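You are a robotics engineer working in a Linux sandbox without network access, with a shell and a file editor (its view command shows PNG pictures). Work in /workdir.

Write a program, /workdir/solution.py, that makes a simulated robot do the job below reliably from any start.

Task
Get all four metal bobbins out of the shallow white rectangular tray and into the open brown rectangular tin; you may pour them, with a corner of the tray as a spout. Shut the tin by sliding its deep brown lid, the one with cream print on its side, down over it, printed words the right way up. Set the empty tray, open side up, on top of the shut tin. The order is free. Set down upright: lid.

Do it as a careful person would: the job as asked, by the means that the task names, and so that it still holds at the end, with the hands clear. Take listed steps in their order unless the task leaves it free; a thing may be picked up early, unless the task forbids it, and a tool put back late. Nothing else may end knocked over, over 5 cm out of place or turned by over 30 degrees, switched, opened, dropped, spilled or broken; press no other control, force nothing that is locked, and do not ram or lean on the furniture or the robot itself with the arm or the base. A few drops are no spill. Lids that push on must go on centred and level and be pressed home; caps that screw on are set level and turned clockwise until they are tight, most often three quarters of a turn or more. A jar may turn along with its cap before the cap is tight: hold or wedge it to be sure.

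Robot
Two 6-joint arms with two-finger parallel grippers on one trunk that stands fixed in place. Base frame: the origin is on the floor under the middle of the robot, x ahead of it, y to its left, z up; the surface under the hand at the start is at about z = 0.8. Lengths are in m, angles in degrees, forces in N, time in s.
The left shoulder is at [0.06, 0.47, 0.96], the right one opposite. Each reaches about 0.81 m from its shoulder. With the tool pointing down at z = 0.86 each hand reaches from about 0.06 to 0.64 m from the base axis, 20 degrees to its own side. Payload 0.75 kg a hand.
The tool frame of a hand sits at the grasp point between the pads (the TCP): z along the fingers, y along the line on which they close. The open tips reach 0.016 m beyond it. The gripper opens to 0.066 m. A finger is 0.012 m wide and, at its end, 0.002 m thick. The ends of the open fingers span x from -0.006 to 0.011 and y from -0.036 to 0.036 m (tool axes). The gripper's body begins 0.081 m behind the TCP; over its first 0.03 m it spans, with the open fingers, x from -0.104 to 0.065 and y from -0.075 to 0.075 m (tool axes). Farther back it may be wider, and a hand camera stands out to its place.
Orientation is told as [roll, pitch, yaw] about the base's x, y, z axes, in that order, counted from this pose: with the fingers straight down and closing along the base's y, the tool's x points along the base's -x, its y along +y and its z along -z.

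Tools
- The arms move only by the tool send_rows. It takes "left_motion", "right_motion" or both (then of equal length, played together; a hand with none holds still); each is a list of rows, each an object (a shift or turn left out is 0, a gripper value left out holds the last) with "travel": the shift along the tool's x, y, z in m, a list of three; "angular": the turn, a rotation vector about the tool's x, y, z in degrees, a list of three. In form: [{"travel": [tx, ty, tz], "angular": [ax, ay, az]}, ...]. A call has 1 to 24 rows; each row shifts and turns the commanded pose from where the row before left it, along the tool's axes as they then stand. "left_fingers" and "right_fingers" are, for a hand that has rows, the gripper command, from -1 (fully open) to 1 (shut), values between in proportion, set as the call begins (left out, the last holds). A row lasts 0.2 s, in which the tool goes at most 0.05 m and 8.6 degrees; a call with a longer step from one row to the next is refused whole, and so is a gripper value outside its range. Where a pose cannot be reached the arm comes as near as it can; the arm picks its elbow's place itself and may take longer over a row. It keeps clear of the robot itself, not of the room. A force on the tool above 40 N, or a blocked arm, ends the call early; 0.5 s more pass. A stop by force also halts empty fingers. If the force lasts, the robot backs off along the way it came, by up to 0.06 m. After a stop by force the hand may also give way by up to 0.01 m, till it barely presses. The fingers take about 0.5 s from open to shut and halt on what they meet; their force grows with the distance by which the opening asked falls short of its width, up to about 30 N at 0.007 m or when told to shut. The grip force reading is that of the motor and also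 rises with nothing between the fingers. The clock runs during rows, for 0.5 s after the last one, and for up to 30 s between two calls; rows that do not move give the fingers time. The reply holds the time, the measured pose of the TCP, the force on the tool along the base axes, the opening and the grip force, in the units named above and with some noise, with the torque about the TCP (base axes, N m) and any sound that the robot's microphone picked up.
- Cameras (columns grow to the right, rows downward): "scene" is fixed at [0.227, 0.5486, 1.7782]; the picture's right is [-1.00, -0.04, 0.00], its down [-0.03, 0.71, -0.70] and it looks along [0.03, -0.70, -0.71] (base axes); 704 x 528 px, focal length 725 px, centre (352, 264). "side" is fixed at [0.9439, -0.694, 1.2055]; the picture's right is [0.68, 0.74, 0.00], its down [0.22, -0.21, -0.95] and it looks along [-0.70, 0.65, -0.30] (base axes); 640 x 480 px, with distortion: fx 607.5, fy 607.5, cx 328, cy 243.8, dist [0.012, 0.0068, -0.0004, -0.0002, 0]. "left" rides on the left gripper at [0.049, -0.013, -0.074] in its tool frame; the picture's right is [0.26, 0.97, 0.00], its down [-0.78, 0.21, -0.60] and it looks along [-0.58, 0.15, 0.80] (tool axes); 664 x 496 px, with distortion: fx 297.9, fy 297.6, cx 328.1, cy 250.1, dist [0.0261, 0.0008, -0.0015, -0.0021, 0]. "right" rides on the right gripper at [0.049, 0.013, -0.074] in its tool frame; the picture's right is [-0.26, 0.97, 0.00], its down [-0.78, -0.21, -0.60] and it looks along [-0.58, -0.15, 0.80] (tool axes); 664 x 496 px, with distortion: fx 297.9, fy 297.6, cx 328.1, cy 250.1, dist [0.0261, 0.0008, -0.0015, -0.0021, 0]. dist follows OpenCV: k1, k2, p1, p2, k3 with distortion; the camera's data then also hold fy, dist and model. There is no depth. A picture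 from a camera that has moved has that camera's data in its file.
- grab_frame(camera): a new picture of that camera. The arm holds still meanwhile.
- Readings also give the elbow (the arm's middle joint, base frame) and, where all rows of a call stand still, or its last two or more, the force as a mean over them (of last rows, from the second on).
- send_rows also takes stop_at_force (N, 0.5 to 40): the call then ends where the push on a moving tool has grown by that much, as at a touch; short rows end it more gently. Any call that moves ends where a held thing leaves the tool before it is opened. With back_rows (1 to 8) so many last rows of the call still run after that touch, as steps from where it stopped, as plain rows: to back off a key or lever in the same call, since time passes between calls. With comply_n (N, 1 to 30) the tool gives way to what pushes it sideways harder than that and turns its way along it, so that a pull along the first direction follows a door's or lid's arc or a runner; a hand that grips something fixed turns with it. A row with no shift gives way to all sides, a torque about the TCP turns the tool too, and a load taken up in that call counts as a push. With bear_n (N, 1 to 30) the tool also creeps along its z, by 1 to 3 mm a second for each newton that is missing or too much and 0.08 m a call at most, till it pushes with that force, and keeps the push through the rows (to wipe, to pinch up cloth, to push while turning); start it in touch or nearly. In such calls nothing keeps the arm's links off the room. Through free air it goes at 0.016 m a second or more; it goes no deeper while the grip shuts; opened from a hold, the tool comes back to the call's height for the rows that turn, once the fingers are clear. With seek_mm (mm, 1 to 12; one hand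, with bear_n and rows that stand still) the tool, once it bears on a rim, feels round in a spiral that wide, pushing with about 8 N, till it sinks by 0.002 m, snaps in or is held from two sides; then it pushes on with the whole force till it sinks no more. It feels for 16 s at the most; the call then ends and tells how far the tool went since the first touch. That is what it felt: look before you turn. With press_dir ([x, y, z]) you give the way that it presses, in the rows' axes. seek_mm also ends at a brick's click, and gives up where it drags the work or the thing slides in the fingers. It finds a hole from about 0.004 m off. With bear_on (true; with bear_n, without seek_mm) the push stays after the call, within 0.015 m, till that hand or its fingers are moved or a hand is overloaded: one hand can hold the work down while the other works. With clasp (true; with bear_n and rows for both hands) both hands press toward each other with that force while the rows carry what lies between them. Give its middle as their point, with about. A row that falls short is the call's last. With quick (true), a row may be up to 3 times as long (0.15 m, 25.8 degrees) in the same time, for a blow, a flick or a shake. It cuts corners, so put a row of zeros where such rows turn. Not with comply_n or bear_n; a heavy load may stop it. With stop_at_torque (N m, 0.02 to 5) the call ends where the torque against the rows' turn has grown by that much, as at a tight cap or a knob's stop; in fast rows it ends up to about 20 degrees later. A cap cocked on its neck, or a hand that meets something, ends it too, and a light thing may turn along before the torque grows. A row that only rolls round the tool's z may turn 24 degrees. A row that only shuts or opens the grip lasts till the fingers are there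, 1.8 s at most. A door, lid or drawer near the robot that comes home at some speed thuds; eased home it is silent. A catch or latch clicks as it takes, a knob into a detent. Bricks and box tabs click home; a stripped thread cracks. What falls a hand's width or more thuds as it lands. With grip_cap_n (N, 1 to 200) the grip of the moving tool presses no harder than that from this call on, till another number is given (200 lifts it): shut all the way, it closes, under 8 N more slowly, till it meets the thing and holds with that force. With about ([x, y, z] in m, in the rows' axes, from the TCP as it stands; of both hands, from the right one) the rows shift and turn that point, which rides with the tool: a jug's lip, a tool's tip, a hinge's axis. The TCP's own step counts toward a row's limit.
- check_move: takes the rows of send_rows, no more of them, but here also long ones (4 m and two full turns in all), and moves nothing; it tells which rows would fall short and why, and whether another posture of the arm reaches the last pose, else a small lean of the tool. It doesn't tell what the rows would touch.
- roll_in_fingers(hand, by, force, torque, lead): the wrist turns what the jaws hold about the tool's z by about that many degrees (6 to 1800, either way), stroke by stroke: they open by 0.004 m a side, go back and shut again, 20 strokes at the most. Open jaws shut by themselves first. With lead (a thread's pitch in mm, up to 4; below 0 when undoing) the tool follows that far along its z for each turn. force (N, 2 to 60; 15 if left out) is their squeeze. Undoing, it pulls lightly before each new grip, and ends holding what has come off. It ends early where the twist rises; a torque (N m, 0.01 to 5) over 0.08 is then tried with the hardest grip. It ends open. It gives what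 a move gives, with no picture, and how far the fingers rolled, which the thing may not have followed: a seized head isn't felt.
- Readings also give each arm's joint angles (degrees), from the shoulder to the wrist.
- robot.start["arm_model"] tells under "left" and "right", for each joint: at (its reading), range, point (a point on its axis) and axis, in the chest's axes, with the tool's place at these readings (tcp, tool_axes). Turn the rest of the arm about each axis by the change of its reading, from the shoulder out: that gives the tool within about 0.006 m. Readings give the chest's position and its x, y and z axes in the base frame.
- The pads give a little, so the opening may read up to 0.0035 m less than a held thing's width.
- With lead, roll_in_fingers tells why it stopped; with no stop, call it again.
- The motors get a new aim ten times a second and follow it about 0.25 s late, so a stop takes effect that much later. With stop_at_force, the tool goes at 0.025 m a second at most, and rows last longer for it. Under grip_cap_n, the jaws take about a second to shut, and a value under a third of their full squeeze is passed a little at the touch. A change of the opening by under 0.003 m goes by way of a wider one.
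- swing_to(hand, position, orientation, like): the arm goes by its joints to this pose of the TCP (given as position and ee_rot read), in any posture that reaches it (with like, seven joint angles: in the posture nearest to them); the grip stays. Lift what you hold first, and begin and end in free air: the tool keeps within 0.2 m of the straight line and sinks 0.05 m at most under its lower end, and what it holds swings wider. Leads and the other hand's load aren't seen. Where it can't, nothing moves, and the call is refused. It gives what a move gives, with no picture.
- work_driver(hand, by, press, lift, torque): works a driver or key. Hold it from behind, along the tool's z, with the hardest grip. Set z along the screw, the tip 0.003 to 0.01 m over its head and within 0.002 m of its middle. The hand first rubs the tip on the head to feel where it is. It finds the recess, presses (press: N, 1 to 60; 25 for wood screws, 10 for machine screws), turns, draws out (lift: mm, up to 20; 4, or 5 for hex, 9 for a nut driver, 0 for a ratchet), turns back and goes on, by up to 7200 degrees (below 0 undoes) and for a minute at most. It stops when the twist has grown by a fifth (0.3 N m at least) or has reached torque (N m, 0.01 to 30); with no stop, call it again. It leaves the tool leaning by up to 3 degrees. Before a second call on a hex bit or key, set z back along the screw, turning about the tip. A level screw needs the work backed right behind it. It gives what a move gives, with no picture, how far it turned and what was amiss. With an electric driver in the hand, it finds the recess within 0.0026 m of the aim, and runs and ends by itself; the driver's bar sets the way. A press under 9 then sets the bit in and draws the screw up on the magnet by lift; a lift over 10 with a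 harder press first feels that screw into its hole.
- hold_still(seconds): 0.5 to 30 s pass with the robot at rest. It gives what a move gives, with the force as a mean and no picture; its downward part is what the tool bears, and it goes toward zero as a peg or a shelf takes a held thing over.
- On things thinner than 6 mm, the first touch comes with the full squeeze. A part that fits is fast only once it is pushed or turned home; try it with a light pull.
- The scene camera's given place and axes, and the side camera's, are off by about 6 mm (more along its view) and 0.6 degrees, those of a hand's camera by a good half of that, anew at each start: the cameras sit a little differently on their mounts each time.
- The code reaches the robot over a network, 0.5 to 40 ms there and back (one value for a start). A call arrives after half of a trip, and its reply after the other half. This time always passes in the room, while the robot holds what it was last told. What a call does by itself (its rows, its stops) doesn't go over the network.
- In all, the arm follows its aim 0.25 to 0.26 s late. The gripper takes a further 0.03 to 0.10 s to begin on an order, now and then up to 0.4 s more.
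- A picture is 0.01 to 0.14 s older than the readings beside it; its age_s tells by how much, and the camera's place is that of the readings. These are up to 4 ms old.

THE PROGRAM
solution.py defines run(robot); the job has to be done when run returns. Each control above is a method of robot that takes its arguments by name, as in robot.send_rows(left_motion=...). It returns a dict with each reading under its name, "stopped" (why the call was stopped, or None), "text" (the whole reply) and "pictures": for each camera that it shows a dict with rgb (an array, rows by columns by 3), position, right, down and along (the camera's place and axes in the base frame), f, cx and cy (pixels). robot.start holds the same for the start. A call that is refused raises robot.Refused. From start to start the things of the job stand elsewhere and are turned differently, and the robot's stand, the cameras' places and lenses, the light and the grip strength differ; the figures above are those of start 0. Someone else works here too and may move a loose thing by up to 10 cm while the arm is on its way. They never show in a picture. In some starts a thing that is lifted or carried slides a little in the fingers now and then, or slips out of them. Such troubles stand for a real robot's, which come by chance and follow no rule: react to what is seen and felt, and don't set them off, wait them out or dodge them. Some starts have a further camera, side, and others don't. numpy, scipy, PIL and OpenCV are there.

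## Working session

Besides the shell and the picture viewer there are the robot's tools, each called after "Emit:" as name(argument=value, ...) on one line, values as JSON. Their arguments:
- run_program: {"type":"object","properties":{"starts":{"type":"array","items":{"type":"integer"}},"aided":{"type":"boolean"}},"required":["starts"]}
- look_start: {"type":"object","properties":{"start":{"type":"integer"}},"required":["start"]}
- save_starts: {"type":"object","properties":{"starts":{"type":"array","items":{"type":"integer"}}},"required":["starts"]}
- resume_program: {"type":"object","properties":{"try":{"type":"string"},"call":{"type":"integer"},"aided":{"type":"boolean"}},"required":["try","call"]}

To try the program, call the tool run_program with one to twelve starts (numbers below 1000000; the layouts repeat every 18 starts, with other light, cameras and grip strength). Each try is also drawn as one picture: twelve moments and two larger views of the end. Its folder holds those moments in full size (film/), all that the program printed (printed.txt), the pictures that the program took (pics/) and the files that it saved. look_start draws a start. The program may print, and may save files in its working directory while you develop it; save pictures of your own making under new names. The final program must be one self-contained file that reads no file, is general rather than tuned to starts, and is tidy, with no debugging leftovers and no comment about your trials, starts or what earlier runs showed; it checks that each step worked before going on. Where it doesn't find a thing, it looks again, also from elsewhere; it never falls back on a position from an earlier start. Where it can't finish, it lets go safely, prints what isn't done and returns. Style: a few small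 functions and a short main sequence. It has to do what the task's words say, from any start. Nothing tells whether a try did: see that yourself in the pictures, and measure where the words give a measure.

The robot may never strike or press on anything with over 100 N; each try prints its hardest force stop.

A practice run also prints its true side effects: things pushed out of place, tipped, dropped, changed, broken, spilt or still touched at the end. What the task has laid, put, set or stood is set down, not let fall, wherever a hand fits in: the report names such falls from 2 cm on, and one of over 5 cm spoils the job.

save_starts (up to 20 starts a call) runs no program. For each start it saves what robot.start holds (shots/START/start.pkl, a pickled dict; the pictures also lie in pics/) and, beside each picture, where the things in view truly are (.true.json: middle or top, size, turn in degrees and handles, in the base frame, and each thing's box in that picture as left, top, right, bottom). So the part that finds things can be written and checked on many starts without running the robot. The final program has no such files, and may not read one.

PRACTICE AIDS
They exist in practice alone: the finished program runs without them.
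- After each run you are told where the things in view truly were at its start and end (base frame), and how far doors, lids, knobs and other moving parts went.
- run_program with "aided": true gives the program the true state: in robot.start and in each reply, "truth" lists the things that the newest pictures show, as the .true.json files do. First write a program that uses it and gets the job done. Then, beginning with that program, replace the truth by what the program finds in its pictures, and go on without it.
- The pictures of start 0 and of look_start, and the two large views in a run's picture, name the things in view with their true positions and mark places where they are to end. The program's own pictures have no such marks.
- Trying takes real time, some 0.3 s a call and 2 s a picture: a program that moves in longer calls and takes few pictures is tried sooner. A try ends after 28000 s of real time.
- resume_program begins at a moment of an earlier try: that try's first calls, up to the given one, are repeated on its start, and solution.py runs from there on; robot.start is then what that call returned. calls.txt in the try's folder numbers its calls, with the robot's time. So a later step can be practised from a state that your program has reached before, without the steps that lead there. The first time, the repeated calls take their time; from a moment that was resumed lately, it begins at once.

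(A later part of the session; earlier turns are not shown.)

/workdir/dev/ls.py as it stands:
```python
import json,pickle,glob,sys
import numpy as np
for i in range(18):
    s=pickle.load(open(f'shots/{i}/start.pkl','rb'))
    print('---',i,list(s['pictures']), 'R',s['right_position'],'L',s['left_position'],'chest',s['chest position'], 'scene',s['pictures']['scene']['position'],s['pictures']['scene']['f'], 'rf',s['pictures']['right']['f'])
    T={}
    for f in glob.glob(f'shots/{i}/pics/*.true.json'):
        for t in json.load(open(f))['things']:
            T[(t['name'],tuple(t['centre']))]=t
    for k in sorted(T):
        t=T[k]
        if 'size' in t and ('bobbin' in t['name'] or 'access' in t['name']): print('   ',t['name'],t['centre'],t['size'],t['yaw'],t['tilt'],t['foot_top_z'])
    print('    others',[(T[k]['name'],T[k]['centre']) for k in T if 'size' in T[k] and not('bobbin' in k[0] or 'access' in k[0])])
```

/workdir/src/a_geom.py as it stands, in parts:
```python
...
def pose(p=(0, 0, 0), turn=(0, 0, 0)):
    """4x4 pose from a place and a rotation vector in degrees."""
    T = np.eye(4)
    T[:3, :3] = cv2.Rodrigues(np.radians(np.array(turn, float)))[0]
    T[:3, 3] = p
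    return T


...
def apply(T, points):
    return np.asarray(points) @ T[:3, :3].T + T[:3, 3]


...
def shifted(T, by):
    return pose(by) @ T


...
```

View /workdir/start0/pics/000_scene.png

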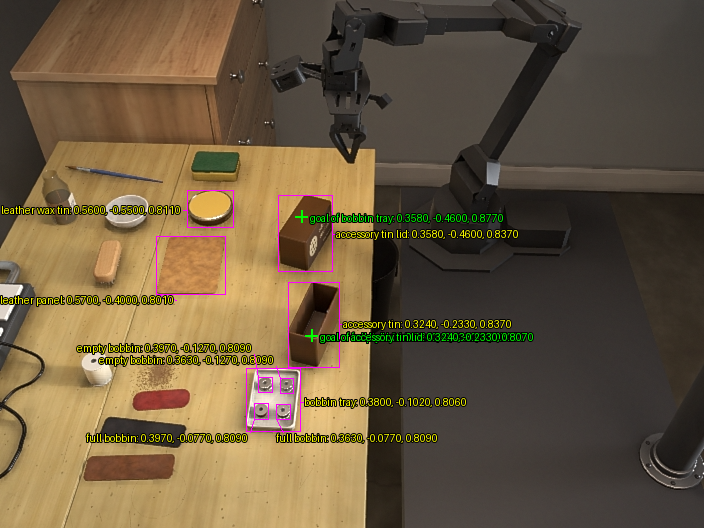

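View /workdir/start0/pics/000_side.png

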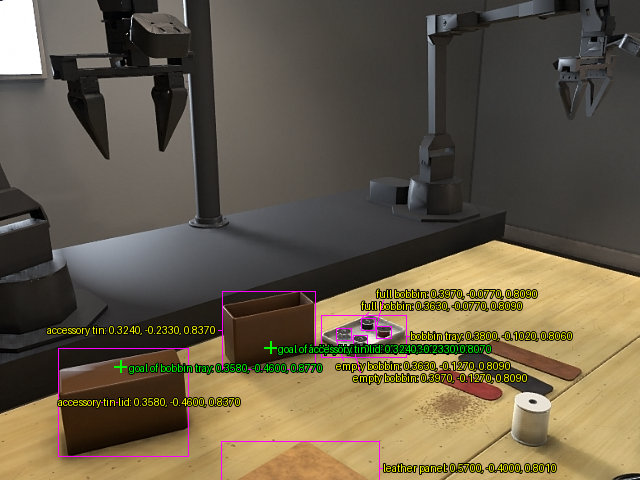

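```bash
cd /workdir && python3 dev/ls.py | cut -c1-230 | grep -v "bobbin \[" | grep -v others; cat shots/0/pics/000_scene.true.json | head -c 2500; ls shots/0/pics
```

```text
--- 0 ['scene', 'right', 'left', 'side'] R [0.2732, -0.3838, 1.1047] L [0.3964, 0.4693, 1.1003] chest [-0.0, -0.0002, 0.96] scene [0.227  0.5486 1.7782] 725.3 rf 297.9
    accessory tin [0.324, -0.233, 0.837] [0.118, 0.05, 0.075] -105.0 0 [0.8, 0.875]
    accessory tin lid [0.358, -0.46, 0.837] [0.126, 0.058, 0.074] -109.0 0 [0.8, 0.874]
    bobbin tray [0.38, -0.102, 0.806] [0.11, 0.075, 0.012] -90.0 0 [0.8, 0.812]
--- 1 ['scene', 'right', 'left', 'side'] R [0.2814, -0.069, 1.0598] L [0.2965, 0.1948, 1.1268] chest [0.0002, 0.0001, 0.9601] scene [-0.384   0.7103  1.6007] 725.3 rf 297.9
    accessory tin [0.357, -0.013, 0.837] [0.118, 0.05, 0.075] 59.0 0 [0.8, 0.875]
    accessory tin lid [0.394, -0.229, 0.837] [0.126, 0.058, 0.074] 65.0 0 [0.8, 0.874]
    bobbin tray [0.282, 0.16, 0.806] [0.11, 0.075, 0.012] -90.0 0 [0.8, 0.812]
--- 2 ['scene', 'right', 'left', 'side'] R [0.2888, -0.0296, 1.0595] L [0.3006, 0.2904, 1.1581] chest [-0.0, -0.0001, 0.9599] scene [0.8045 0.4574 1.4332] 660.1 rf 297.9
    accessory tin [0.298, 0.047, 0.837] [0.118, 0.05, 0.075] 100.0 0 [0.8, 0.875]
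    accessory tin lid [0.482, -0.124, 0.837] [0.126, 0.058, 0.074] 78.0 0 [0.8, 0.874]
    bobbin tray [0.38, 0.238, 0.806] [0.11, 0.075, 0.012] -90.0 0 [0.8, 0.812]
--- 3 ['scene', 'right', 'left', 'side'] R [0.2877, -0.0393, 1.06] L [0.3551, 0.2216, 1.0619] chest [-0.0002, -0.0001, 0.9599] scene [ 0.7854 -0.2135  1.5603] 725.3 rf 297.9
    accessory tin [0.441, 0.055, 0.837] [0.118, 0.05, 0.075] 59.0 0 [0.8, 0.875]
    accessory tin lid [0.382, -0.185, 0.837] [0.126, 0.058, 0.074] -98.0 0 [0.8, 0.874]
    bobbin tray [0.38, 0.235, 0.806] [0.11, 0.075, 0.012] -90.0 0 [0.8, 0.812]
--- 4 ['scene', 'right', 'left', 'side'] R [0.3068, -0.177, 1.062] L [0.2618, 0.1251, 1.0921] chest [-0.0001, 0.0, 0.9599] scene [ 0.8309 -0.2726  1.4764] 666.3 rf 297.9
    accessory tin [0.432, -0.048, 0.837] [0.118, 0.05, 0.075] -150.0 0 [0.8, 0.875]
    accessory tin lid [0.414, -0.22, 0.837] [0.126, 0.058, 0.074] 129.0 0 [0.8, 0.874]
    bobbin tray [0.38, 0.092, 0.806] [0.11, 0.075, 0.012] -90.0 0 [0.8, 0.812]
--- 5 ['scene', 'right', 'left', 'side'] R [0.2735, -0.0953, 1.0609] L [0.2602, 0.1287, 1.1043] chest [-0.0, -0.0001, 0.9598] scene [0.6788 0.3334 1.6176] 629.8 rf 297.9
    accessory tin [0.365, -0.013, 0.837] [0.118, 0.05, 0.075] -28.0 0 [0.8, 0.875]
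    accessory tin lid [0.441, -0.279, 0.837] [0.126, 0.058, 0.074] -17.0 0 [0.8, 0.874]
    bobbin tray [0.38, 0.201, 0.806] [0.11, 0.075, 0.012] -90.0 0 [0.8, 0.812]
--- 6 ['scene', 'right', 'left', 'side'] R [0.3079, -0.2838, 1.1736] L [0.2903, 0.0114, 1.0591] chest [0.0001, 0.0, 0.96] scene [0.7288 0.3052 1.4783] 688.2 rf 297.9
    accessory tin [0.412, -0.218, 0.837] [0.118, 0.05, 0.075] 43.0 0 [0.8, 0.875]
    accessory tin lid [0.343, -0.411, 0.837] [0.126, 0.058, 0.074] 17.0 0 [0.8, 0.874]
    bobbin tray [0.302, 0.06, 0.806] [0.11, 0.075, 0.012] -90.0 0 [0.8, 0.812]
--- 7 ['scene', 'right', 'left', 'side'] R [0.271, -0.1033, 1.1037] L [0.3156, 0.1604, 1.0613] chest [-0.0, -0.0001, 0.9601] scene [-0.2349  0.3478  1.4229] 725.3 rf 297.9
    accessory tin [0.421, 0.003, 0.837] [0.118, 0.05, 0.075] -110.0 0 [0.8, 0.875]
    accessory tin lid [0.392, -0.233, 0.837] [0.126, 0.058, 0.074] 134.0 0 [0.8, 0.874]
    bobbin tray [0.31, 0.11, 0.806] [0.11, 0.075, 0.012] -90.0 0 [0.8, 0.812]
--- 8 ['scene', 'right', 'left', 'side'] R [0.286, -0.049, 1.0595] L [0.2831, 0.2137, 1.1482] chest [0.0002, -0.0, 0.96] scene [0.763  0.0716 1.5621] 725.3 rf 297.9
    accessory tin [0.399, 0.031, 0.837] [0.118, 0.05, 0.075] 89.0 0 [0.8, 0.875]
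    accessory tin lid [0.404, -0.162, 0.837] [0.126, 0.058, 0.074] 115.0 0 [0.8, 0.874]
    bobbin tray [0.38, 0.161, 0.806] [0.11, 0.075, 0.012] -90.0 0 [0.8, 0.812]
--- 9 ['scene', 'right', 'left', 'side'] R [0.2762, -0.0892, 1.0834] L [0.3437, 0.239, 1.0619] chest [0.0001, -0.0001, 0.96] scene [ 0.9456 -0.0373  1.4037] 725.3 rf 297.9
    accessory tin [0.433, -0.012, 0.837] [0.118, 0.05, 0.075] -171.0 0 [0.8, 0.875]
    accessory tin lid [0.398, -0.2, 0.837] [0.126, 0.058, 0.074] -147.0 0 [0.8, 0.874]
    bobbin tray [0.38, 0.181, 0.806] [0.11, 0.075, 0.012] -90.0 0 [0.8, 0.812]
--- 10 ['scene', 'right', 'left', 'side'] R [0.336, -0.2487, 1.0619] L [0.29, 0.0071, 1.0597] chest [0.0, -0.0, 0.9598] scene [ 0.5257 -0.544   1.5372] 636.1 rf 297.9
    accessory tin [0.37, -0.166, 0.837] [0.118, 0.05, 0.075] 148.0 0 [0.8, 0.875]
    accessory tin lid [0.355, -0.31, 0.837] [0.126, 0.058, 0.074] -8.0 0 [0.8, 0.874]
    bobbin tray [0.43, -0.042, 0.806] [0.11, 0.075, 0.012] -90.0 0 [0.8, 0.812]
--- 11 ['scene', 'right', 'left', 'side'] R [0.3955, -0.3848, 1.1148] L [0.3969, 0.4698, 1.1108] chest [0.0, -0.0002, 0.9599] scene [-0.2953 -0.4068  1.6248] 717.6 rf 297.9
    accessory tin [0.275, -0.243, 0.837] [0.118, 0.05, 0.075] 59.0 0 [0.8, 0.875]
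    accessory tin lid [0.467, -0.346, 0.837] [0.126, 0.058, 0.074] -88.0 0 [0.8, 0.874]
    bobbin tray [0.38, -0.031, 0.806] [0.11, 0.075, 0.012] -90.0 0 [0.8, 0.812]
--- 12 ['scene', 'right', 'left', 'side'] R [0.3128, -0.1667, 1.1004] L [0.288, 0.0394, 1.0598] chest [0.0001, -0.0001, 0.96] scene [0.7524 0.2983 1.3653] 725.3 rf 297.9
    accessory tin [0.379, -0.069, 0.837] [0.118, 0.05, 0.075] 133.0 0 [0.8, 0.875]
    accessory tin lid [0.333, -0.317, 0.837] [0.126, 0.058, 0.074] 69.0 0 [0.8, 0.874]
    bobbin tray [0.28, 0.06, 0.806] [0.11, 0.075, 0.012] -90.0 0 [0.8, 0.812]
--- 13 ['scene', 'right', 'left', 'side'] R [0.3225, -0.2668, 1.1095] L [0.2899, 0.0063, 1.0587] chest [0.0, -0.0001, 0.9599] scene [0.7778 0.1368 1.4372] 663.2 rf 297.9
    accessory tin [0.466, -0.186, 0.837] [0.118, 0.05, 0.075] 84.0 0 [0.8, 0.875]
    accessory tin lid [0.353, -0.366, 0.837] [0.126, 0.058, 0.074] -1.0 0 [0.8, 0.874]
    bobbin tray [0.43, -0.049, 0.806] [0.11, 0.075, 0.012] -90.0 0 [0.8, 0.812]
--- 14 ['scene', 'right', 'left', 'side'] R [0.2823, -0.066, 1.0597] L [0.3621, 0.2101, 1.0614] chest [-0.0001, 0.0001, 0.96] scene [0.0338 0.3972 1.6121] 637.8 rf 297.9
    accessory tin [0.274, 0.004, 0.837] [0.118, 0.05, 0.075] 40.0 0 [0.8, 0.875]
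    accessory tin lid [0.316, -0.203, 0.837] [0.126, 0.058, 0.074] 20.0 0 [0.8, 0.874]
    bobbin tray [0.259, 0.16, 0.806] [0.11, 0.075, 0.012] -90.0 0 [0.8, 0.812]
--- 15 ['scene', 'right', 'left', 'side'] R [0.4024, -0.298, 1.0615] L [0.2902, 0.0106, 1.0594] chest [-0.0001, -0.0, 0.9601] scene [0.7465 0.1293 1.533 ] 725.3 rf 297.9
    accessory tin [0.435, -0.228, 0.837] [0.118, 0.05, 0.075] -45.0 0 [0.8, 0.875]
    accessory tin lid [0.372, -0.345, 0.837] [0.126, 0.058, 0.074] 166.0 0 [0.8, 0.874]
    bobbin tray [0.38, -0.015, 0.806] [0.11, 0.075, 0.012] -90.0 0 [0.8, 0.812]
--- 16 ['scene', 'right', 'left', 'side'] R [0.2745, -0.0932, 1.0601] L [0.3533, 0.2235, 1.0616] chest [0.0001, -0.0002, 0.9599] scene [0.8737 0.2324 1.5012] 677.5 rf 297.9
    accessory tin [0.336, -0.052, 0.837] [0.118, 0.05, 0.075] -166.0 0 [0.8, 0.875]
    accessory tin lid [0.501, -0.134, 0.837] [0.126, 0.058, 0.074] 116.0 0 [0.8, 0.874]
    bobbin tray [0.43, 0.121, 0.806] [0.11, 0.075, 0.012] -90.0 0 [0.8, 0.812]
--- 17 ['scene', 'right', 'left', 'side'] R [0.352, -0.2256, 1.0621] L [0.28, 0.0745, 1.0598] chest [-0.0, -0.0, 0.9599] scene [-0.0684  0.3411  1.5232] 725.3 rf 297.9
    accessory tin [0.307, -0.12, 0.837] [0.118, 0.05, 0.075] -90.0 0 [0.8, 0.875]
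    accessory tin lid [0.401, -0.204, 0.837] [0.126, 0.058, 0.074] -96.0 0 [0.8, 0.874]
    bobbin tray [0.307, 0.06, 0.806] [0.11, 0.075, 0.012] -90.0 0 [0.8, 0.812]
{"time_s": 0.0, "things": [{"name": "full bobbin", "centre": [0.363, -0.077, 0.809], "size": [0.021, 0.021, 0.011], "yaw": -90.0, "tilt": 0, "foot_top_z": [0.804, 0.815], "box": [276, 404, 290, 419]}, {"name": "accessory tin", "centre": [0.324, -0.233, 0.837], "size": [0.118, 0.05, 0.075], "yaw": -105.0, "tilt": 0, "foot_top_z": [0.8, 0.875], "box": [288, 282, 339, 367]}, {"name": "empty bobbin", "centre": [0.363, -0.127, 0.809], "size": [0.021, 0.021, 0.011], "yaw": -90.0, "tilt": 0, "foot_top_z": [0.804, 0.815], "box": [280, 378, 293, 393]}, {"name": "empty bobbin", "centre": [0.397, -0.127, 0.809], "size": [0.021, 0.021, 0.011], "yaw": -90.0, "tilt": 0, "foot_top_z": [0.804, 0.815], "box": [258, 377, 272, 392]}, {"name": "full bobbin", "centre": [0.397, -0.077, 0.809], "size": [0.021, 0.021, 0.011], "yaw": -90.0, "tilt": 0, "foot_top_z": [0.804, 0.815], "box": [254, 403, 268, 419]}, {"name": "accessory tin lid", "centre": [0.358, -0.46, 0.837], "size": [0.126, 0.058, 0.074], "yaw": -109.0, "tilt": 0, "foot_top_z": [0.8, 0.874], "box": [278, 195, 332, 271]}, {"name": "bobbin tray", "centre": [0.38, -0.102, 0.806], "size": [0.11, 0.075, 0.012], "yaw": -90.0, "tilt": 0, "foot_top_z": [0.8, 0.812], "box": [246, 368, 300, 431]}, {"name": "folding knee lever arm", "centre": [0.701, 0.578, 0.851], "handles": [[0.655, 0.578, 0.851]], "moves": "turns", "axis": [0.0, 1.0, 0.0], "pivot": [0.743, 0.578, 0.851], "now": -0.0, "shut_open": [0.0, 80.0]}, {"name": "clutch knob", "centre": [0.81, 0.515, 1.038], "handles": [[0.81, 0.515, 1.038]], "moves": "turns", "axis": [0.0, -1.0, 0.0], "pivot": [0.81, 0.545, 1.038], "now":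 0.0, "shut_open": [0.0, 60.0]}, {"name": "hand wheel", "centre": [0.81, 0.534, 1.037], "handles": [[0.81, 0.533, 1.038]], "moves": "turns", "axis": [0.0, -1.0, 0.0], "pivot": [0.81, 0.545, 1.038], "now": 0.0, "shut_open": [0.0, 360.0]}, {"name": "stitch width slider", "centre": [0.754, 0.691, 1.033], "handles": [[0.75, 0.691, 1.031]], "moves": "slides", "axis": [0.0, -1.0, 0.0], "now": 0.0, "shut_open": [0.0, 0.062]}, {"name": "leather panel", "centre": [0.57, -0.4, 0.801], "size": [0.15, 0.11, 0.003], "yaw": -87.0, "tilt": 0, "foot_top_z": [0.8, 0.803], "box": [156, 236, 225, 294]}, {"name": "leather wax tin", "centre": [0.56, -0.55, 0.811], "size": [0.09, 0.088, 0.022], "yaw": -90.0, "tilt": 0, "foot_top_z": [0.8, 0.822], "box": [187, 190, 233, 227]}]}000_left.json
000_left.png
000_left.true.json
000_right.json
000_right.png
000_right.true.json
000_scene.json
000_scene.png
000_scene.true.json
000_side.json
000_side.png
000_side.true.json
```

```bash
cd /workdir && python3 - <<'E'
import pickle,numpy as np
s=pickle.load(open('shots/12/start.pkl','rb'))
m=s['arm_model']['right']
for k,v in m.items(): print(k,np.round(np.array(v,float),4).tolist())
print(s['right_joint angles'],s['right_position'],s['right_ee_rot'])
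print({k:(v if k!='rgb' else v.shape) for k,v in s['pictures']['right'].items()})
E
head -60 runs/003_start12/printed.txt | cut -c1-170 | head -30
```

```text
at [50.22, 8.21, 0.0, 71.85, -0.03, 100.59, 50.18]
range [[-175.0, 175.0], [-104.0, 70.0], [0.0, 0.0], [2.0, 178.0], [-175.0, 175.0], [-105.0, 126.0], [-175.0, 175.0]]
point [[0.06, -0.47, -0.048], [0.06, -0.47, 0.0], [0.06, -0.47, 0.0], [0.1251, -0.3918, 0.2884], [0.2511, -0.2404, 0.323], [0.3142, -0.1647, 0.3402], [0.3134, -0.1656, 0.2355]]
axis [[0.0, 0.0, 1.0], [-0.7686, 0.6398, 0.0], [0.0, 0.0, 0.0], [-0.7686, 0.6398, 0.0], [0.6302, 0.757, 0.1727], [-0.7685, 0.6398, -0.0005], [-0.0068, -0.009, -0.9999]]
slides [0.0, 0.0, 0.0, 0.0, 0.0, 0.0, 0.0]
tcp [0.3129, -0.1665, 0.1405]
tool_axes [[-1.0, 0.0001, 0.0061], [0.0, 1.0, -0.009], [-0.0061, -0.009, -0.9999]]
[50.2, 8.2, 0.0, 71.8, 0.0, 100.6, 50.2] [0.3128, -0.1667, 1.1004] [-0.5, 0.3, 0.0]
{'position': array([ 0.2647, -0.1527,  1.1746]), 'right': array([ 0.2566,  0.9665, -0.0098]), 'down': array([ 0.7795, -0.201 ,  0.5933]), 'along': array([ 0.5714, -0.1599, -0.8049]), 'f': 297.9, 'cx': 328.1, 'cy': 250.1, 'fy': 297.6, 'dist': array([ 0.0261,  0.0008, -0.0015, -0.0021,  0.    ]), 'model': 'radial', 'age_s': 0.088, 'rgb': (496, 664, 3)}
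A 0 0 [-0.12 -1.24  2.49  0.22 -0.05  0.2 ] [ 0.1   0.52 -0.46 -0.09  0.14  0.29]
A 0 1 [ 0.08  0.76  0.29 -0.31  0.26 -0.2 ] [ 0.07 -0.14  0.79 -0.12 -0.84  0.06]
A 0 2 [ 0.48  1.46 -4.21 -0.23  0.19 -0.2 ] [ 0.03 -0.88  1.3  -0.14 -0.92 -0.18]
A 0 3 [-0.02  0.36 -6.01 -0.46  0.39 -0.  ] [ 0.02 -1.54  1.34 -0.19 -0.89 -0.19]
A 0 4 [-0.12 -0.14 -7.11 -0.67  0.3   0.1 ] [-0.03 -2.17  1.1  -0.04 -0.74 -0.13]
A 1 0 [  0.75  -0.24 -15.42  -1.43   0.94   0.1 ] [ 0.06 -1.82  0.28  0.05 -0.17  0.16]
A 1 1 [-0.45  0.46 -3.42 -0.38  0.32  0.2 ] [ 0.01 -2.35  0.57  0.01 -0.42  0.31]
A 1 2 [-0.85  0.46  1.28 -0.06 -0.08 -0.3 ] [-0.13 -2.34  0.78  0.11 -0.66 -0.13]
A 1 3 [-0.55  1.16  2.88  0.31 -0.26  0.  ] [-0.27 -2.13  0.96  0.15 -0.65 -0.26]
A 1 4 [-0.95  0.76 -0.12  0.23 -0.19  0.  ] [-0.41 -1.85  0.45  0.17 -0.12 -0.41]
A 2 0 [-2.22  2.07  4.    0.37 -0.18 -0.1 ] [-0.3   0.29  0.25 -0.06 -0.13 -0.4 ]
A 2 1 [-0.72  0.37  1.7   0.23 -0.19 -0.1 ] [-0.4   0.62 -0.01 -0.04  0.1  -0.6 ]
A 2 2 [-0.72 -1.33 -3.8  -0.68  0.44  0.4 ] [-0.39  0.23 -0.05  0.   -0.28 -0.19]
A 2 3 [ 0.18 -0.53 -2.5  -0.38  0.32  0.2 ] [-0.33 -0.17  0.19 -0.04 -0.61  0.07]
A 2 4 [ 1.28  0.47 -2.7  -0.08  0.06 -0.1 ] [-0.24 -0.6   0.43 -0.05 -0.53  0.06]
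A 3 0 [ -2.92  -0.41 -12.96  -1.29   0.95  -0.1 ] [-0.22 -0.98 -0.75 -0.02  0.13 -0.32]
A 3 1 [-0.42  1.69 -5.06 -0.6   0.37  0.3 ] [-0.39 -2.    0.07  0.04 -0.38 -0.19]
A 3 2 [ 1.18  1.09  2.74  0.38 -0.32  0.  ] [-0.37 -1.97  0.55  0.07 -0.39 -0.16]
A 3 3 [ 0.38 -0.01 -0.16  0.23 -0.19 -0.1 ] [-0.34 -1.73  0.1   0.09  0.12 -0.24]
A 3 4 [-0.52 -1.71  0.54 -0.02  0.28 -0.1 ] [-0.2  -1.44 -0.32 -0.12  0.06 -0.2 ]
A 4 0 [-0.45 -0.61  2.23 -0.08  0.06  0.2 ] [ 0.    0.09  0.27 -0.01 -0.46  0.2 ]
A 4 1 [-0.45 -0.41  2.03 -0.01  0.14 -0.1 ] [ 0.03  0.14  0.56 -0.11 -0.9   0.12]
A 4 2 [ 1.15  1.99 -0.37  0.45 -0.25 -0.1 ] [ 0.03 -0.01  0.76 -0.18 -0.44  0.02]
A 4 3 [ 0.95  1.59 -0.67  0.29 -0.12 -0.1 ] [ 0.04 -0.23  1.03 -0.25 -0.18 -0.07]
A 4 4 [-1.55 -2.11 -4.87 -0.83  0.57  0.  ] [ 0.03 -0.44  0.47 -0.23 -0.41 -0.08]
B 0 0 [ -1.65   0.47 -10.96  -0.98   0.69   0.2 ] [-0.17 -0.98 -0.36 -0.01  0.13  0.03] 134.7
B 0 1 [-0.25  0.77  5.64  0.46 -0.39 -0.  ] [-0.26 -0.59  0.04  0.05 -0.05 -0.06] 139.2
B 0 2 [ 2.65  0.27  3.54  0.06  0.08 -0.2 ] [-0.01 -1.23  1.85 -0.05 -1.22 -0.01] 143.8
B 1 0 [-0.06  1.91 -7.43 -0.91  0.63  0.2 ] [-0.13 -1.64  1.53  0.02 -1.    0.07] 148.3
B 1 1 [-0.46 -1.19  1.97  0.31 -0.26 -0.2 ] [-0.11 -0.82  0.44  0.05 -0.33 -0.1 ] 152.9
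```

```bash
cd /workdir && cat > src/b_arm.py <<'E'


# ---------------------------------------------------------------- arms

JOINTS = [0, 1, 3, 4, 5, 6]
FLIP = np.diag([-1., 1, -1, 1])


def pointing(place, yaw, lean=0):
    """Tool pose with the fingers down, turned by yaw and leant about the line they close on."""
    return pose(place, (0, 0, yaw)) @ FLIP @ pose(turn=(0, lean, 0))


class Chain:
    """Kinematics of one arm; angles are in degrees."""

    def __init__(self, start, hand):
        model = start['arm_model'][hand]
        chest = pose(start['chest position'])
        chest[:3, :3] = np.array(start['chest axes']).T
        self.zero = np.array(model['at'])[JOINTS]
        self.limits = np.array(model['range'])[JOINTS]
        self.points = apply(chest, model['point'])[JOINTS]
        axes = np.array(model['axis'])[JOINTS] @ chest[:3, :3].T
        self.axes = axes / np.linalg.norm(axes, axis=1)[:, None]
        self.tool = pose(apply(chest, model['tcp']))
        self.tool[:3, :3] = Rot.from_matrix(chest[:3, :3] @ np.array(model['tool_axes']).T).as_matrix()

    def links(self, q):
        """Tool pose, and the point and axis of each joint."""
        T, points, axes = np.eye(4), [], []
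        for point, axis, angle in zip(self.points, self.axes, q - self.zero):
            points.append(apply(T, point))
            axes.append(T[:3, :3] @ axis)
            turn = pose(turn=axis * angle)
            turn[:3, 3] = point - turn[:3, :3] @ point
            T = T @ turn
        return T @ self.tool, np.array(points), np.array(axes)

    def forward(self, q):
        return self.links(q)[0]

    def inverse(self, goal, q):
        """Joint angles near q that give this tool pose, or None."""
        for _ in range(25):
            T, points, axes = self.links(q)
            miss = np.r_[goal[:3, 3] - T[:3, 3], cv2.Rodrigues(goal[:3, :3] @ T[:3, :3].T)[0][:, 0]]
            if np.abs(miss).max() < 2e-5:
                return q
            J = np.c_[np.cross(axes, T[:3, 3] - points), axes].T
            step = np.degrees(np.linalg.solve(J.T @ J + 1e-7 * np.eye(6), J.T @ miss))
            q = q + step / max(1, np.abs(step).max() / 25)
        return None
E
cat > dev/xl.py <<'E'

import pickle
class XArm:
    def __init__(s,robot,h,log):
        s.robot=robot;s.h=h;s.K=Chain(robot.start,h);s.log=log;s.take(robot.start);s.cmd=s.T.copy()
    def take(s,r):
        s.r=r;s.T=pose(r[s.h+'_position']);s.T[:3,:3]=Rot.from_euler('xyz',r[s.h+'_ee_rot'],degrees=True).as_matrix()@FLIP[:3,:3]
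        s.q=s.K.inverse(s.T,np.array(r[s.h+'_joint angles'])[JOINTS])
    def path(s,Ts,step=.03,ang=7,**kw):
        rows=[]
        for T in Ts:
            p0,Ra=s.cmd[:3,3],s.cmd[:3,:3];p=T[:3,3]
            rv=Rot.from_matrix(Ra.T@T[:3,:3]).as_rotvec()
            n=int(max(1,np.ceil(np.linalg.norm(p-p0)/step),np.ceil(np.degrees(np.linalg.norm(rv))/ang)))
            Rc=Ra
            for i in range(n):
                rows.append({'travel':(Rc.T@(p-p0)/n).tolist(),'angular':np.degrees(rv/n).tolist()})
                Rc=Rc@Rot.from_rotvec(rv/n).as_matrix()
            s.cmd=T.copy()
        if 'fing' in kw: kw[s.h+'_fingers']=kw.pop('fing')
        for i in range(0,len(rows),24):
            s.take(s.robot.send_rows(**{s.h+'_motion':rows[i:i+24]},**kw))
            s.log.append(('go',s.h,s.cmd.copy(),{k:v for k,v in s.r.items()}))
            if s.r['stopped'] or 'reach' in s.r['text']: print('STOP',s.r['stopped'],s.r['text'][:300]);break
        return s.r
    def snap(s,c=None,tag=''):
        r=s.robot.grab_frame(camera=c or s.h);s.log.append(('snap',c or s.h,r,tag,s.r));return r
    def settle(s,T,n=3):
        qt=s.K.inverse(T,s.q)
        for i in range(n):
            s.path([s.K.forward(s.K.inverse(s.cmd,s.q)+qt-s.q)])
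    def err(s,T): return np.r_[(s.T[:3,3]-T[:3,3])*1000,Rot.from_matrix(s.T[:3,:3]@T[:3,:3].T).as_rotvec(degrees=True)]
def truth(r,name): return [t for t in r['truth'] if t['name']==name]
np.set_printoptions(precision=2,suppress=True,linewidth=200)
E
cat > dev/e3.py <<'E'
def run(robot):
    log=[];L=XArm(robot,'left',log);R=XArm(robot,'right',log)
    tr={t['name']:t for t in robot.start['truth']}
    tin=np.array(tr['accessory tin']['centre']);lid=np.array(tr['accessory tin lid']['centre'])
    L.path([pointing((.3,.35,1.1),0)])
    T=pointing((tin[0],tin[1],.95),133);R.path([T]);q0=R.K.inverse(T,R.q)
    print('q0',q0)
    st=np.array([.06,.3,.3,.15,.2,.12])
    qc=q0.copy()
    for sg,n in((1,10),(-1,18),(1,18)):
        for i in range(n):
            qc=qc+sg*st*[1,1,-1,1,1,1];R.path([R.K.forward(qc)]);print(sg,qc-q0,R.q-q0,qc-R.q,R.r['right_ft_force'],R.r['right_ft_torque'])
        for k in range(2):
            R.take(robot.hold_still(seconds=2));print('hold',R.q-q0,qc-R.q,R.r['right_ft_force'])
    # grasp the lid
    off=np.array([-0.44,-0.23,0.32,1.03,-0.25,-1.74])
    def read(T): return R.K.forward(R.K.inverse(T,R.q)-off)
    G=read(pointing((lid[0],lid[1],.856),69))
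    R.path([shifted(G,(0,0,.1)),shifted(G,(0,0,.05))]);R.settle(shifted(G,(0,0,.05)));R.snap(tag='above')
    R.path([shifted(R.cmd,(0,0,-.05))],step=.015);R.settle(G,2);print('at',R.err(G));R.snap(tag='at')
    R.path([R.cmd]*3,fing=1);print(R.r['right_width'],R.r['right_finger_force'],truth(R.r,'accessory tin lid'))
    R.path([shifted(R.cmd,(0,0,.11))],step=.02);print(R.r['right_width'],R.r['right_finger_force'],truth(R.r,'accessory tin lid'))
    R.snap(tag='held');R.snap('side');R.snap('scene')
    H=R.cmd.copy()
    R.path([pointing((.42,-.2,1.05),60,0),pointing((.44,-.15,1.12),60,-80)])
    L.path([pointing((.45,.08,1.2),-95,-15)])
    L.snap(tag='under');R.snap('side');print(R.snap('scene')['truth'])
    L.path([pointing((.3,.35,1.1),0)])
    R.path([pointing((.42,-.2,1.05),60,0)])
    pickle.dump((robot.start,log),open('log.pkl','wb'))
E
cat src/a_geom.py src/b_arm.py dev/xl.py dev/e3.py > solution.py
```

```text
(no output)
```

Emit:
run_program(starts=[12], aided=true)

```text
start 12: the program ran to its end; ended at 82 s after 75 calls; force stops 0; side effects: spares tin lid is still touched; picture: runs/004_start12/film.png
truly, at the start (base frame, m): full bobbin middle [0.263, 0.085, 0.809], turned -90.0 degrees; accessory tin middle [0.379, -0.069, 0.837], turned 133.0 degrees; empty bobbin middle [0.263, 0.035, 0.809], turned -90.0 degrees; empty bobbin middle [0.297, 0.035, 0.809], turned -90.0 degrees; full bobbin middle [0.297, 0.085, 0.809], turned -90.0 degrees; accessory tin lid middle [0.333, -0.317, 0.837], turned 69.0 degrees; bobbin tray middle [0.28, 0.06, 0.806], turned -90.0 degrees; leather tab middle [0.46, 0.065, 0.801], turned -83.0 degrees; leather strap middle [0.475, 0.125, 0.801], turned -95.0 degrees; leather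 strap middle [0.48, 0.185, 0.801], turned -86.0 degrees; heavy thread spool middle [0.57, 0.025, 0.822], turned -90.0 degrees
truly, at the end (base frame, m): full bobbin middle [0.263, 0.085, 0.809], turned -90.0 degrees; accessory tin middle [0.379, -0.069, 0.837], turned 133.0 degrees; empty bobbin middle [0.263, 0.035, 0.809], turned -90.0 degrees; empty bobbin middle [0.297, 0.035, 0.809], turned -90.0 degrees; full bobbin middle [0.297, 0.085, 0.809], turned -90.0 degrees; accessory tin lid middle [0.418, -0.201, 1.033], turned 61.0 degrees; bobbin tray middle [0.28, 0.06, 0.806], turned -90.0 degrees; leather panel middle [0.57, -0.4, 0.801], turned -87.0 degrees; heavy thread spool middle [0.57, 0.025, 0.822], turned -90.0 degrees; leather tab middle [0.46, 0.065, 0.801], turned -83.0 degrees; leather strap middle [0.475, 0.125, 0.801], turned -95.0 degrees; nail brush middle [0.72, -0.38, 0.817], turned -85.0 degrees; leather wax tin middle [0.56, -0.55, 0.811], turned -90.0 degrees
ld [ 0.55  3.03 -3.53  1.35  2.39  1.24] [ 0.05 -0.03  0.53  0.15 -0.39 -0.04] [-12.3, -17.5, -3.1]
at [ 0.22 -0.5  -0.82  0.01  0.01 -0.07]
0.0571 24.7 [{'name': 'accessory tin lid', 'centre': [0.333, -0.317, 0.837], 'size': [0.126, 0.058, 0.074], 'yaw': 69.0, 'tilt': 0, 'foot_top_z': [0.8, 0.874]}]
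0.0571 24.5 [{'name': 'accessory tin lid', 'centre': [0.326, -0.322, 0.933], 'size': [0.126, 0.058, 0.074], 'yaw': 69.0, 'tilt': 2, 'foot_top_z': [0.894, 0.972]}]
STOP None time: 75.6
left_position: [0.4121, 0.1524, 1.1738]
left_ee_rot: [-3.2, -11.4, -70.3]
left_ft_force: [-7.3, 7.2, -6.0]
left_ft_torque: [0.23, 0.24, -0.01]
left_width: 0.066
left_finger_force: 0.0
left_joint angles: [38.4, 33.7, 0.0, 16.4, 10.3, 121.6, -26.3]
left_elbow: [0.2305, 0.3374, 1.1788]
left 
[{'name': 'full bobbin', 'centre': [0.263, 0.085, 0.809], 'size': [0.021, 0.021, 0.011], 'yaw': -90.0, 'tilt': 0, 'foot_top_z': [0.804, 0.815]}, {'name': 'accessory tin', 'centre': [0.379, -0.069, 0.837], 'size': [0.118, 0.05, 0.075], 'yaw': 133.0, 'tilt': 0, 'foot_top_z': [0.8, 0.875]}, {'name': 'empty bobbin', 'centre': [0.263, 0.035, 0.809], 'size': [0.021, 0.021, 0.011], 'yaw': -90.0, 'tilt': 0, 'foot_top_z': [0.804, 0.815]}, {'name': 'empty bobbin', 'centre': [0.297, 0.035, 0.809], 'size': [0.021, 0.021, 0.011], 'yaw': -90.0, 'tilt': 0, 'foot_top_z': [0.804, 0.815]}, {'name': 'full bobbin', 'centre': [0.297, 0.085, 0.809], 'size': [0.021, 0.021, 0.011], 'yaw': -90.0, 'tilt': 0, 'foot_top_z': [0.804, 0.815]}, {'name': 'accessory tin lid', 'centre': [0.454, -0.138, 1.117], 'size': [0.126, 0.058, 0.074], 'yaw': 62.0, 'tilt': 81, 'foot_top_z': [1.049, 1.185]}, {'name': 'bobbin tray', 'centre': [0.28, 0.06, 0.806], 'size': [0.11, 0.075, 0.012], 'yaw': -90.0, 'tilt': 0, 'foot_top_z': [0.8, 0.812]}, {'name': 'heavy thread spool', 'centre': [0.57, 0.025, 0.822], 'size': [0.038, 0.038, 0.044], 'yaw': -90.0, 'tilt': 0, 'foot_top_z': [0.8, 0.844]}, {'name': 'leather tab', 'centre': [0.46, 0.065, 0.801], 'size': [0.036, 0.09, 0.002], 'yaw': -83.0, 'tilt': 0, 'foot_top_z': [0.8, 0.802]}, {'name': 'leather strap',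 'centre': [0.475, 0.125, 0.801], 'size': [0.04, 0.13, 0.003], 'yaw': -95.0, 'tilt': 0, 'foot_top_z': [0.8, 0.803]}, {'name': 'leather strap', 'centre': [0.48, 0.185, 0.801], 'size': [0.04, 0.13, 0.003], 'yaw': -86.0, 'tilt': 0, 'foot_top_z': [0.8, 0.803]}, {'name': 'leather panel', 'centre': [0.57, -0.4, 0.801], 'size': [0.15, 0.11, 0.003], 'yaw': -87.0, 'tilt': 0, 'foot_top_z': [0.8, 0.803]}]
```

```bash
cd /workdir && head -54 runs/004_start12/printed.txt | cut -c1-200 | awk -F']' '{print $1"]"$2"]"$3"]"$4"]"}' | cut -c1-170; ls runs/004_start12/pics | head -30
```

```text
q0 [ 51.51  33.14  62.4   -0.04  84.47 -81.54]]]]
1 [ 0.06  0.3  -0.3   0.15  0.2   0.12] [-0.12 -0.15  0.06  0.    0.09  0.28] [ 0.18  0.45 -0.36  0.15  0.11 -0.16] [-15.1, -19.5, -5.6]
1 [ 0.12  0.6  -0.6   0.3   0.4   0.24] [ 0.01  0.06 -0.22  0.    0.16  0.31] [ 0.11  0.54 -0.38  0.3   0.24 -0.07] [-14.0, -19.1, -5.9]
1 [ 0.18  0.9  -0.9   0.45  0.6   0.36] [ 0.03  0.4  -0.48  0.16  0.46  0.31] [ 0.15  0.5  -0.42  0.29  0.14  0.05] [-11.2, -13.6, -3.7]
1 [ 0.24  1.2  -1.2   0.6   0.8   0.48] [ 0.09  1.02 -1.22  0.32  0.96  0.36] [ 0.15  0.18  0.02  0.28 -0.16  0.12] [-15.1, -20.2, -4.6]
1 [ 0.3   1.5  -1.5   0.75  1.    0.6 ] [ 0.23  0.97 -1.1   0.32  0.88  0.49] [ 0.07  0.53 -0.4   0.43  0.12  0.11] [-9.9, -13.4, -1.4]
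1 [ 0.36  1.8  -1.8   0.9   1.2   0.72] [ 0.29  1.63 -1.75  0.49  1.26  0.54] [ 0.07  0.17 -0.05  0.41 -0.06  0.18] [-15.8, -21.4, -5.8]
1 [ 0.42  2.1  -2.1   1.05  1.4   0.84] [ 0.39  1.67 -1.83  0.49  1.29  0.64] [ 0.03  0.43 -0.27  0.56  0.11  0.2 ] [-11.6, -15.9, -2.2]
1 [ 0.48  2.4  -2.4   1.2   1.6   0.96] [ 0.42  2.08 -2.07  0.65  1.51  0.66] [ 0.06  0.32 -0.33  0.55  0.09  0.3 ] [-14.8, -20.1, -5.9]
1 [ 0.54  2.7  -2.7   1.35  1.8   1.08] [ 0.42  2.51 -2.7   1.31  1.91  1.  ] [ 0.12  0.19  0.    0.04 -0.11  0.08] [-11.5, -14.9, -3.0]
1 [ 0.6  3.  -3.   1.5  2.   1.2] [ 0.42  2.53 -2.65  1.39  1.72  0.99] [ 0.18  0.47 -0.35  0.11  0.28  0.21] [-11.4, -16.0, -3.1]
hold [ 0.41  2.83 -3.01  1.54  2.05  0.97] [ 0.19  0.17  0.01 -0.04 -0.05  0.23] [-14.5, -17.1, -4.9]]
hold [ 0.42  2.82 -3.05  1.52  2.    0.98] [ 0.18  0.18  0.05 -0.02  0.    0.22] [-11.1, -14.2, -2.3]]
-1 [ 0.54  2.7  -2.7   1.35  1.8   1.08] [ 0.44  2.86 -3.07  1.32  2.02  1.02] [ 0.1  -0.16  0.37  0.03 -0.22  0.06] [-3.4, -4.9, -0.1]
-1 [ 0.48  2.4  -2.4   1.2   1.6   0.96] [ 0.45  2.85 -3.03  1.32  1.99  1.03] [ 0.03 -0.45  0.63 -0.12 -0.39 -0.07] [-2.2, -2.0, 0.5]
-1 [ 0.42  2.1  -2.1   1.05  1.4   0.84] [ 0.42  2.85 -2.81  1.01  1.72  0.93] [-0.   -0.75  0.71  0.04 -0.32 -0.09] [9.4, 12.1, 4.7]
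-1 [ 0.36  1.8  -1.8   0.9   1.2   0.72] [ 0.46  2.83 -2.76  0.91  1.7   0.98] [-0.1  -1.03  0.96 -0.01 -0.5  -0.26] [5.3, 8.4, 2.7]
-1 [ 0.3   1.5  -1.5   0.75  1.    0.6 ] [ 0.38  2.86 -1.98  0.94  1.09  0.98] [-0.08 -1.36  0.48 -0.19 -0.09 -0.38] [13.7, 18.5, 4.0]
-1 [ 0.24  1.2  -1.2   0.6   0.8   0.48] [ 0.38  2.77 -1.22  0.76  0.66  0.59] [-0.14 -1.57  0.02 -0.16  0.14 -0.11] [16.5, 21.1, 2.3]
-1 [ 0.18  0.9  -0.9   0.45  0.6   0.36] [ 0.23  2.78 -1.24  0.76  0.67  0.54] [-0.05 -1.88  0.34 -0.31 -0.07 -0.18] [11.2, 14.6, -1.4]
-1 [ 0.12  0.6  -0.6   0.3   0.4   0.24] [ 0.21  2.45 -1.04  0.52  0.53  0.55] [-0.09 -1.85  0.44 -0.22 -0.13 -0.31] [17.9, 22.9, 3.8]
-1 [ 0.06  0.3  -0.3   0.15  0.2   0.12] [ 0.21  2.09 -0.59  0.26  0.18  0.18] [-0.15 -1.79  0.29 -0.11  0.02 -0.06] [13.0, 17.0, 0.4]
-1 [0. 0. 0. 0. 0. 0.] [ 0.17  1.75 -0.13  0.01 -0.21  0.17] [-0.17 -1.75  0.13 -0.01  0.21 -0.17] [6.0, 9.4, -3.1]
-1 [-0.06 -0.3   0.3  -0.15 -0.2  -0.12] [ 0.15  1.48  0.16 -0.1  -0.31  0.17] [-0.21 -1.78  0.14 -0.05  0.11 -0.29] [15.9, 22.7, 3.0]
-1 [-0.12 -0.6   0.6  -0.3  -0.4  -0.24] [ 0.05  1.29  0.26 -0.13 -0.42  0.07] [-0.17 -1.89  0.34 -0.17  0.02 -0.31] [16.1, 21.6, 1.6]
-1 [-0.18 -0.9   0.9  -0.45 -0.6  -0.36] [-0.05  0.98  0.47 -0.15 -0.42 -0.03] [-0.13 -1.88  0.43 -0.3  -0.18 -0.33] [17.2, 21.3, 2.8]
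-1 [-0.24 -1.2   1.2  -0.6  -0.8  -0.48] [-0.1   0.49  1.03 -0.3  -0.77 -0.56] [-0.14 -1.69  0.17 -0.3  -0.03  0.08] [14.9, 19.6, 0.2]
-1 [-0.3  -1.5   1.5  -0.75 -1.   -0.6 ] [-0.19  0.14  1.41 -0.44 -1.09 -0.64] [-0.11 -1.64  0.09 -0.31  0.09  0.04] [16.6, 22.4, 2.7]
-1 [-0.36 -1.8   1.8  -0.9  -1.2  -0.72] [-0.21  0.11  1.42 -0.54 -1.05 -0.64] [-0.15 -1.91  0.38 -0.36 -0.15 -0.08] [13.6, 17.3, 0.5]
-1 [-0.42 -2.1   2.1  -1.05 -1.4  -0.84] [-0.31 -0.18  1.5  -0.68 -1.13 -0.63] [-0.11 -1.92  0.6  -0.37 -0.27 -0.21] [16.4, 21.9, 3.8]
-1 [-0.48 -2.4   2.4  -1.2  -1.6  -0.96] [-0.34 -0.63  2.   -1.32 -1.4  -0.68] [-0.14 -1.77  0.4   0.12 -0.2  -0.28] [16.9, 21.3, 3.5]
hold [-0.31 -0.72  2.13 -1.42 -1.42 -0.64] [-0.17 -1.68  0.27  0.22 -0.18 -0.32] [14.3, 18.1, 1.3]]
hold [-0.31 -0.76  2.14 -1.42 -1.39 -0.64] [-0.17 -1.64  0.26  0.22 -0.21 -0.32] [10.5, 13.0, 0.1]]
1 [-0.42 -2.1   2.1  -1.05 -1.4  -0.84] [-0.34 -0.87  2.34 -1.24 -1.61 -0.69] [-0.08 -1.23 -0.24  0.19  0.21 -0.15] [9.9, 12.7, 0.6]
1 [-0.36 -1.8   1.8  -0.9  -1.2  -0.72] [-0.32 -0.74  2.08 -1.01 -1.3  -0.7 ] [-0.04 -1.06 -0.28  0.11  0.1  -0.02] [-5.8, -7.6, -7.4]
1 [-0.3  -1.5   1.5  -0.75 -1.   -0.6 ] [-0.34 -0.77  2.02 -0.91 -1.24 -0.73] [ 0.04 -0.73 -0.52  0.16  0.24  0.13] [-3.2, -4.5, -5.6]
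1 [-0.24 -1.2   1.2  -0.6  -0.8  -0.48] [-0.33 -0.83  2.1  -0.93 -1.35 -0.72] [ 0.09 -0.37 -0.9   0.33  0.55  0.24] [-1.5, -3.3, -3.2]
1 [-0.18 -0.9   0.9  -0.45 -0.6  -0.36] [-0.3  -0.8   1.06 -0.55 -0.59 -0.65] [ 0.12 -0.1  -0.16  0.1  -0.01  0.29] [-13.1, -16.8, -6.4]
1 [-0.12 -0.6   0.6  -0.3  -0.4  -0.24] [-0.28 -0.82  1.04 -0.45 -0.56 -0.44] [ 0.16  0.22 -0.44  0.15  0.16  0.2 ] [-11.7, -16.3, -6.3]
1 [-0.06 -0.3   0.3  -0.15 -0.2  -0.12] [-0.13 -0.78  0.72 -0.47 -0.38 -0.09] [ 0.07  0.48 -0.42  0.32  0.18 -0.03] [-14.5, -18.9, -5.4]
1 [0. 0. 0. 0. 0. 0.] [-0.12 -0.36  0.31 -0.21 -0.02 -0.1 ] [ 0.12  0.36 -0.31  0.21  0.02  0.1 ] [-14.4, -20.0, -6.0]
1 [ 0.06  0.3  -0.3   0.15  0.2   0.12] [-0.07 -0.15  0.06 -0.21  0.02 -0.15] [ 0.13  0.45 -0.36  0.36  0.18  0.27] [-11.0, -15.5, -3.2]
1 [ 0.12  0.6  -0.6   0.3   0.4   0.24] [ 0.02  0.21 -0.26 -0.05  0.37 -0.07] [ 0.1   0.39 -0.34  0.35  0.03  0.31] [-15.4, -20.4, -6.0]
1 [ 0.18  0.9  -0.9   0.45  0.6   0.36] [ 0.1   0.45 -0.46  0.09  0.59  0.29] [ 0.08  0.45 -0.44  0.36  0.01  0.07] [-15.1, -20.0, -6.4]
1 [ 0.24  1.2  -1.2   0.6   0.8   0.48] [ 0.09  0.47 -0.44  0.19  0.55  0.37] [ 0.15  0.73 -0.76  0.41  0.25  0.11] [-11.3, -15.2, -1.9]
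1 [ 0.3   1.5  -1.5   0.75  1.    0.6 ] [ 0.15  1.05 -1.11  0.35  1.02  0.41] [ 0.15  0.45 -0.39  0.4  -0.02  0.19] [-15.0, -19.9, -5.1]
1 [ 0.36  1.8  -1.8   0.9   1.2   0.72] [ 0.26  1.15 -1.25  0.37  1.15  0.52] [ 0.1   0.65 -0.55  0.53  0.05  0.2 ] [-9.2, -13.8, -1.7]
1 [ 0.42  2.1  -2.1   1.05  1.4   0.84] [ 0.33  1.69 -1.7   0.92  1.28  0.64] [ 0.09  0.41 -0.4   0.13  0.12  0.2 ] [-17.0, -20.5, -5.9]
1 [ 0.48  2.4  -2.4   1.2   1.6   0.96] [ 0.27  1.91 -2.01  1.03  1.45  0.58] [ 0.21  0.49 -0.39  0.17  0.15  0.38] [-15.5, -19.9, -5.8]
1 [ 0.54  2.7  -2.7   1.35  1.8   1.08] [ 0.36  2.23 -2.26  1.18  1.67  0.64] [ 0.18  0.47 -0.44  0.17  0.13  0.44] [-14.8, -20.5, -5.4]
1 [ 0.6  3.  -3.   1.5  2.   1.2] [ 0.54  2.58 -2.75  1.19  1.81  0.83] [ 0.06  0.42 -0.25  0.31  0.19  0.37] [-13.8, -18.6, -4.7]
hold [ 0.53  3.   -3.4   1.36  2.4   1.21] [ 0.07  0.    0.4   0.14 -0.4  -0.01] [-15.6, -21.2, -5.3]]
hold [ 0.55  3.03 -3.53  1.35  2.39  1.24] [ 0.05 -0.03  0.53  0.15 -0.39 -0.04] [-12.3, -17.5, -3.1]]
at [ 0.22 -0.5  -0.82  0.01  0.01 -0.07]]]]
000_left.json
000_left.png
000_right.json
000_right.png
000_scene.json
000_scene.png
000_side.json
000_side.png
070_right.json
070_right.png
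074_right.json
074_right.png
078_right.json
078_right.png
079_side.json
079_side.png
080_scene.json
080_scene.png
084_left.json
084_left.png
085_side.json
085_side.png
086_scene.json
086_scene.png
```

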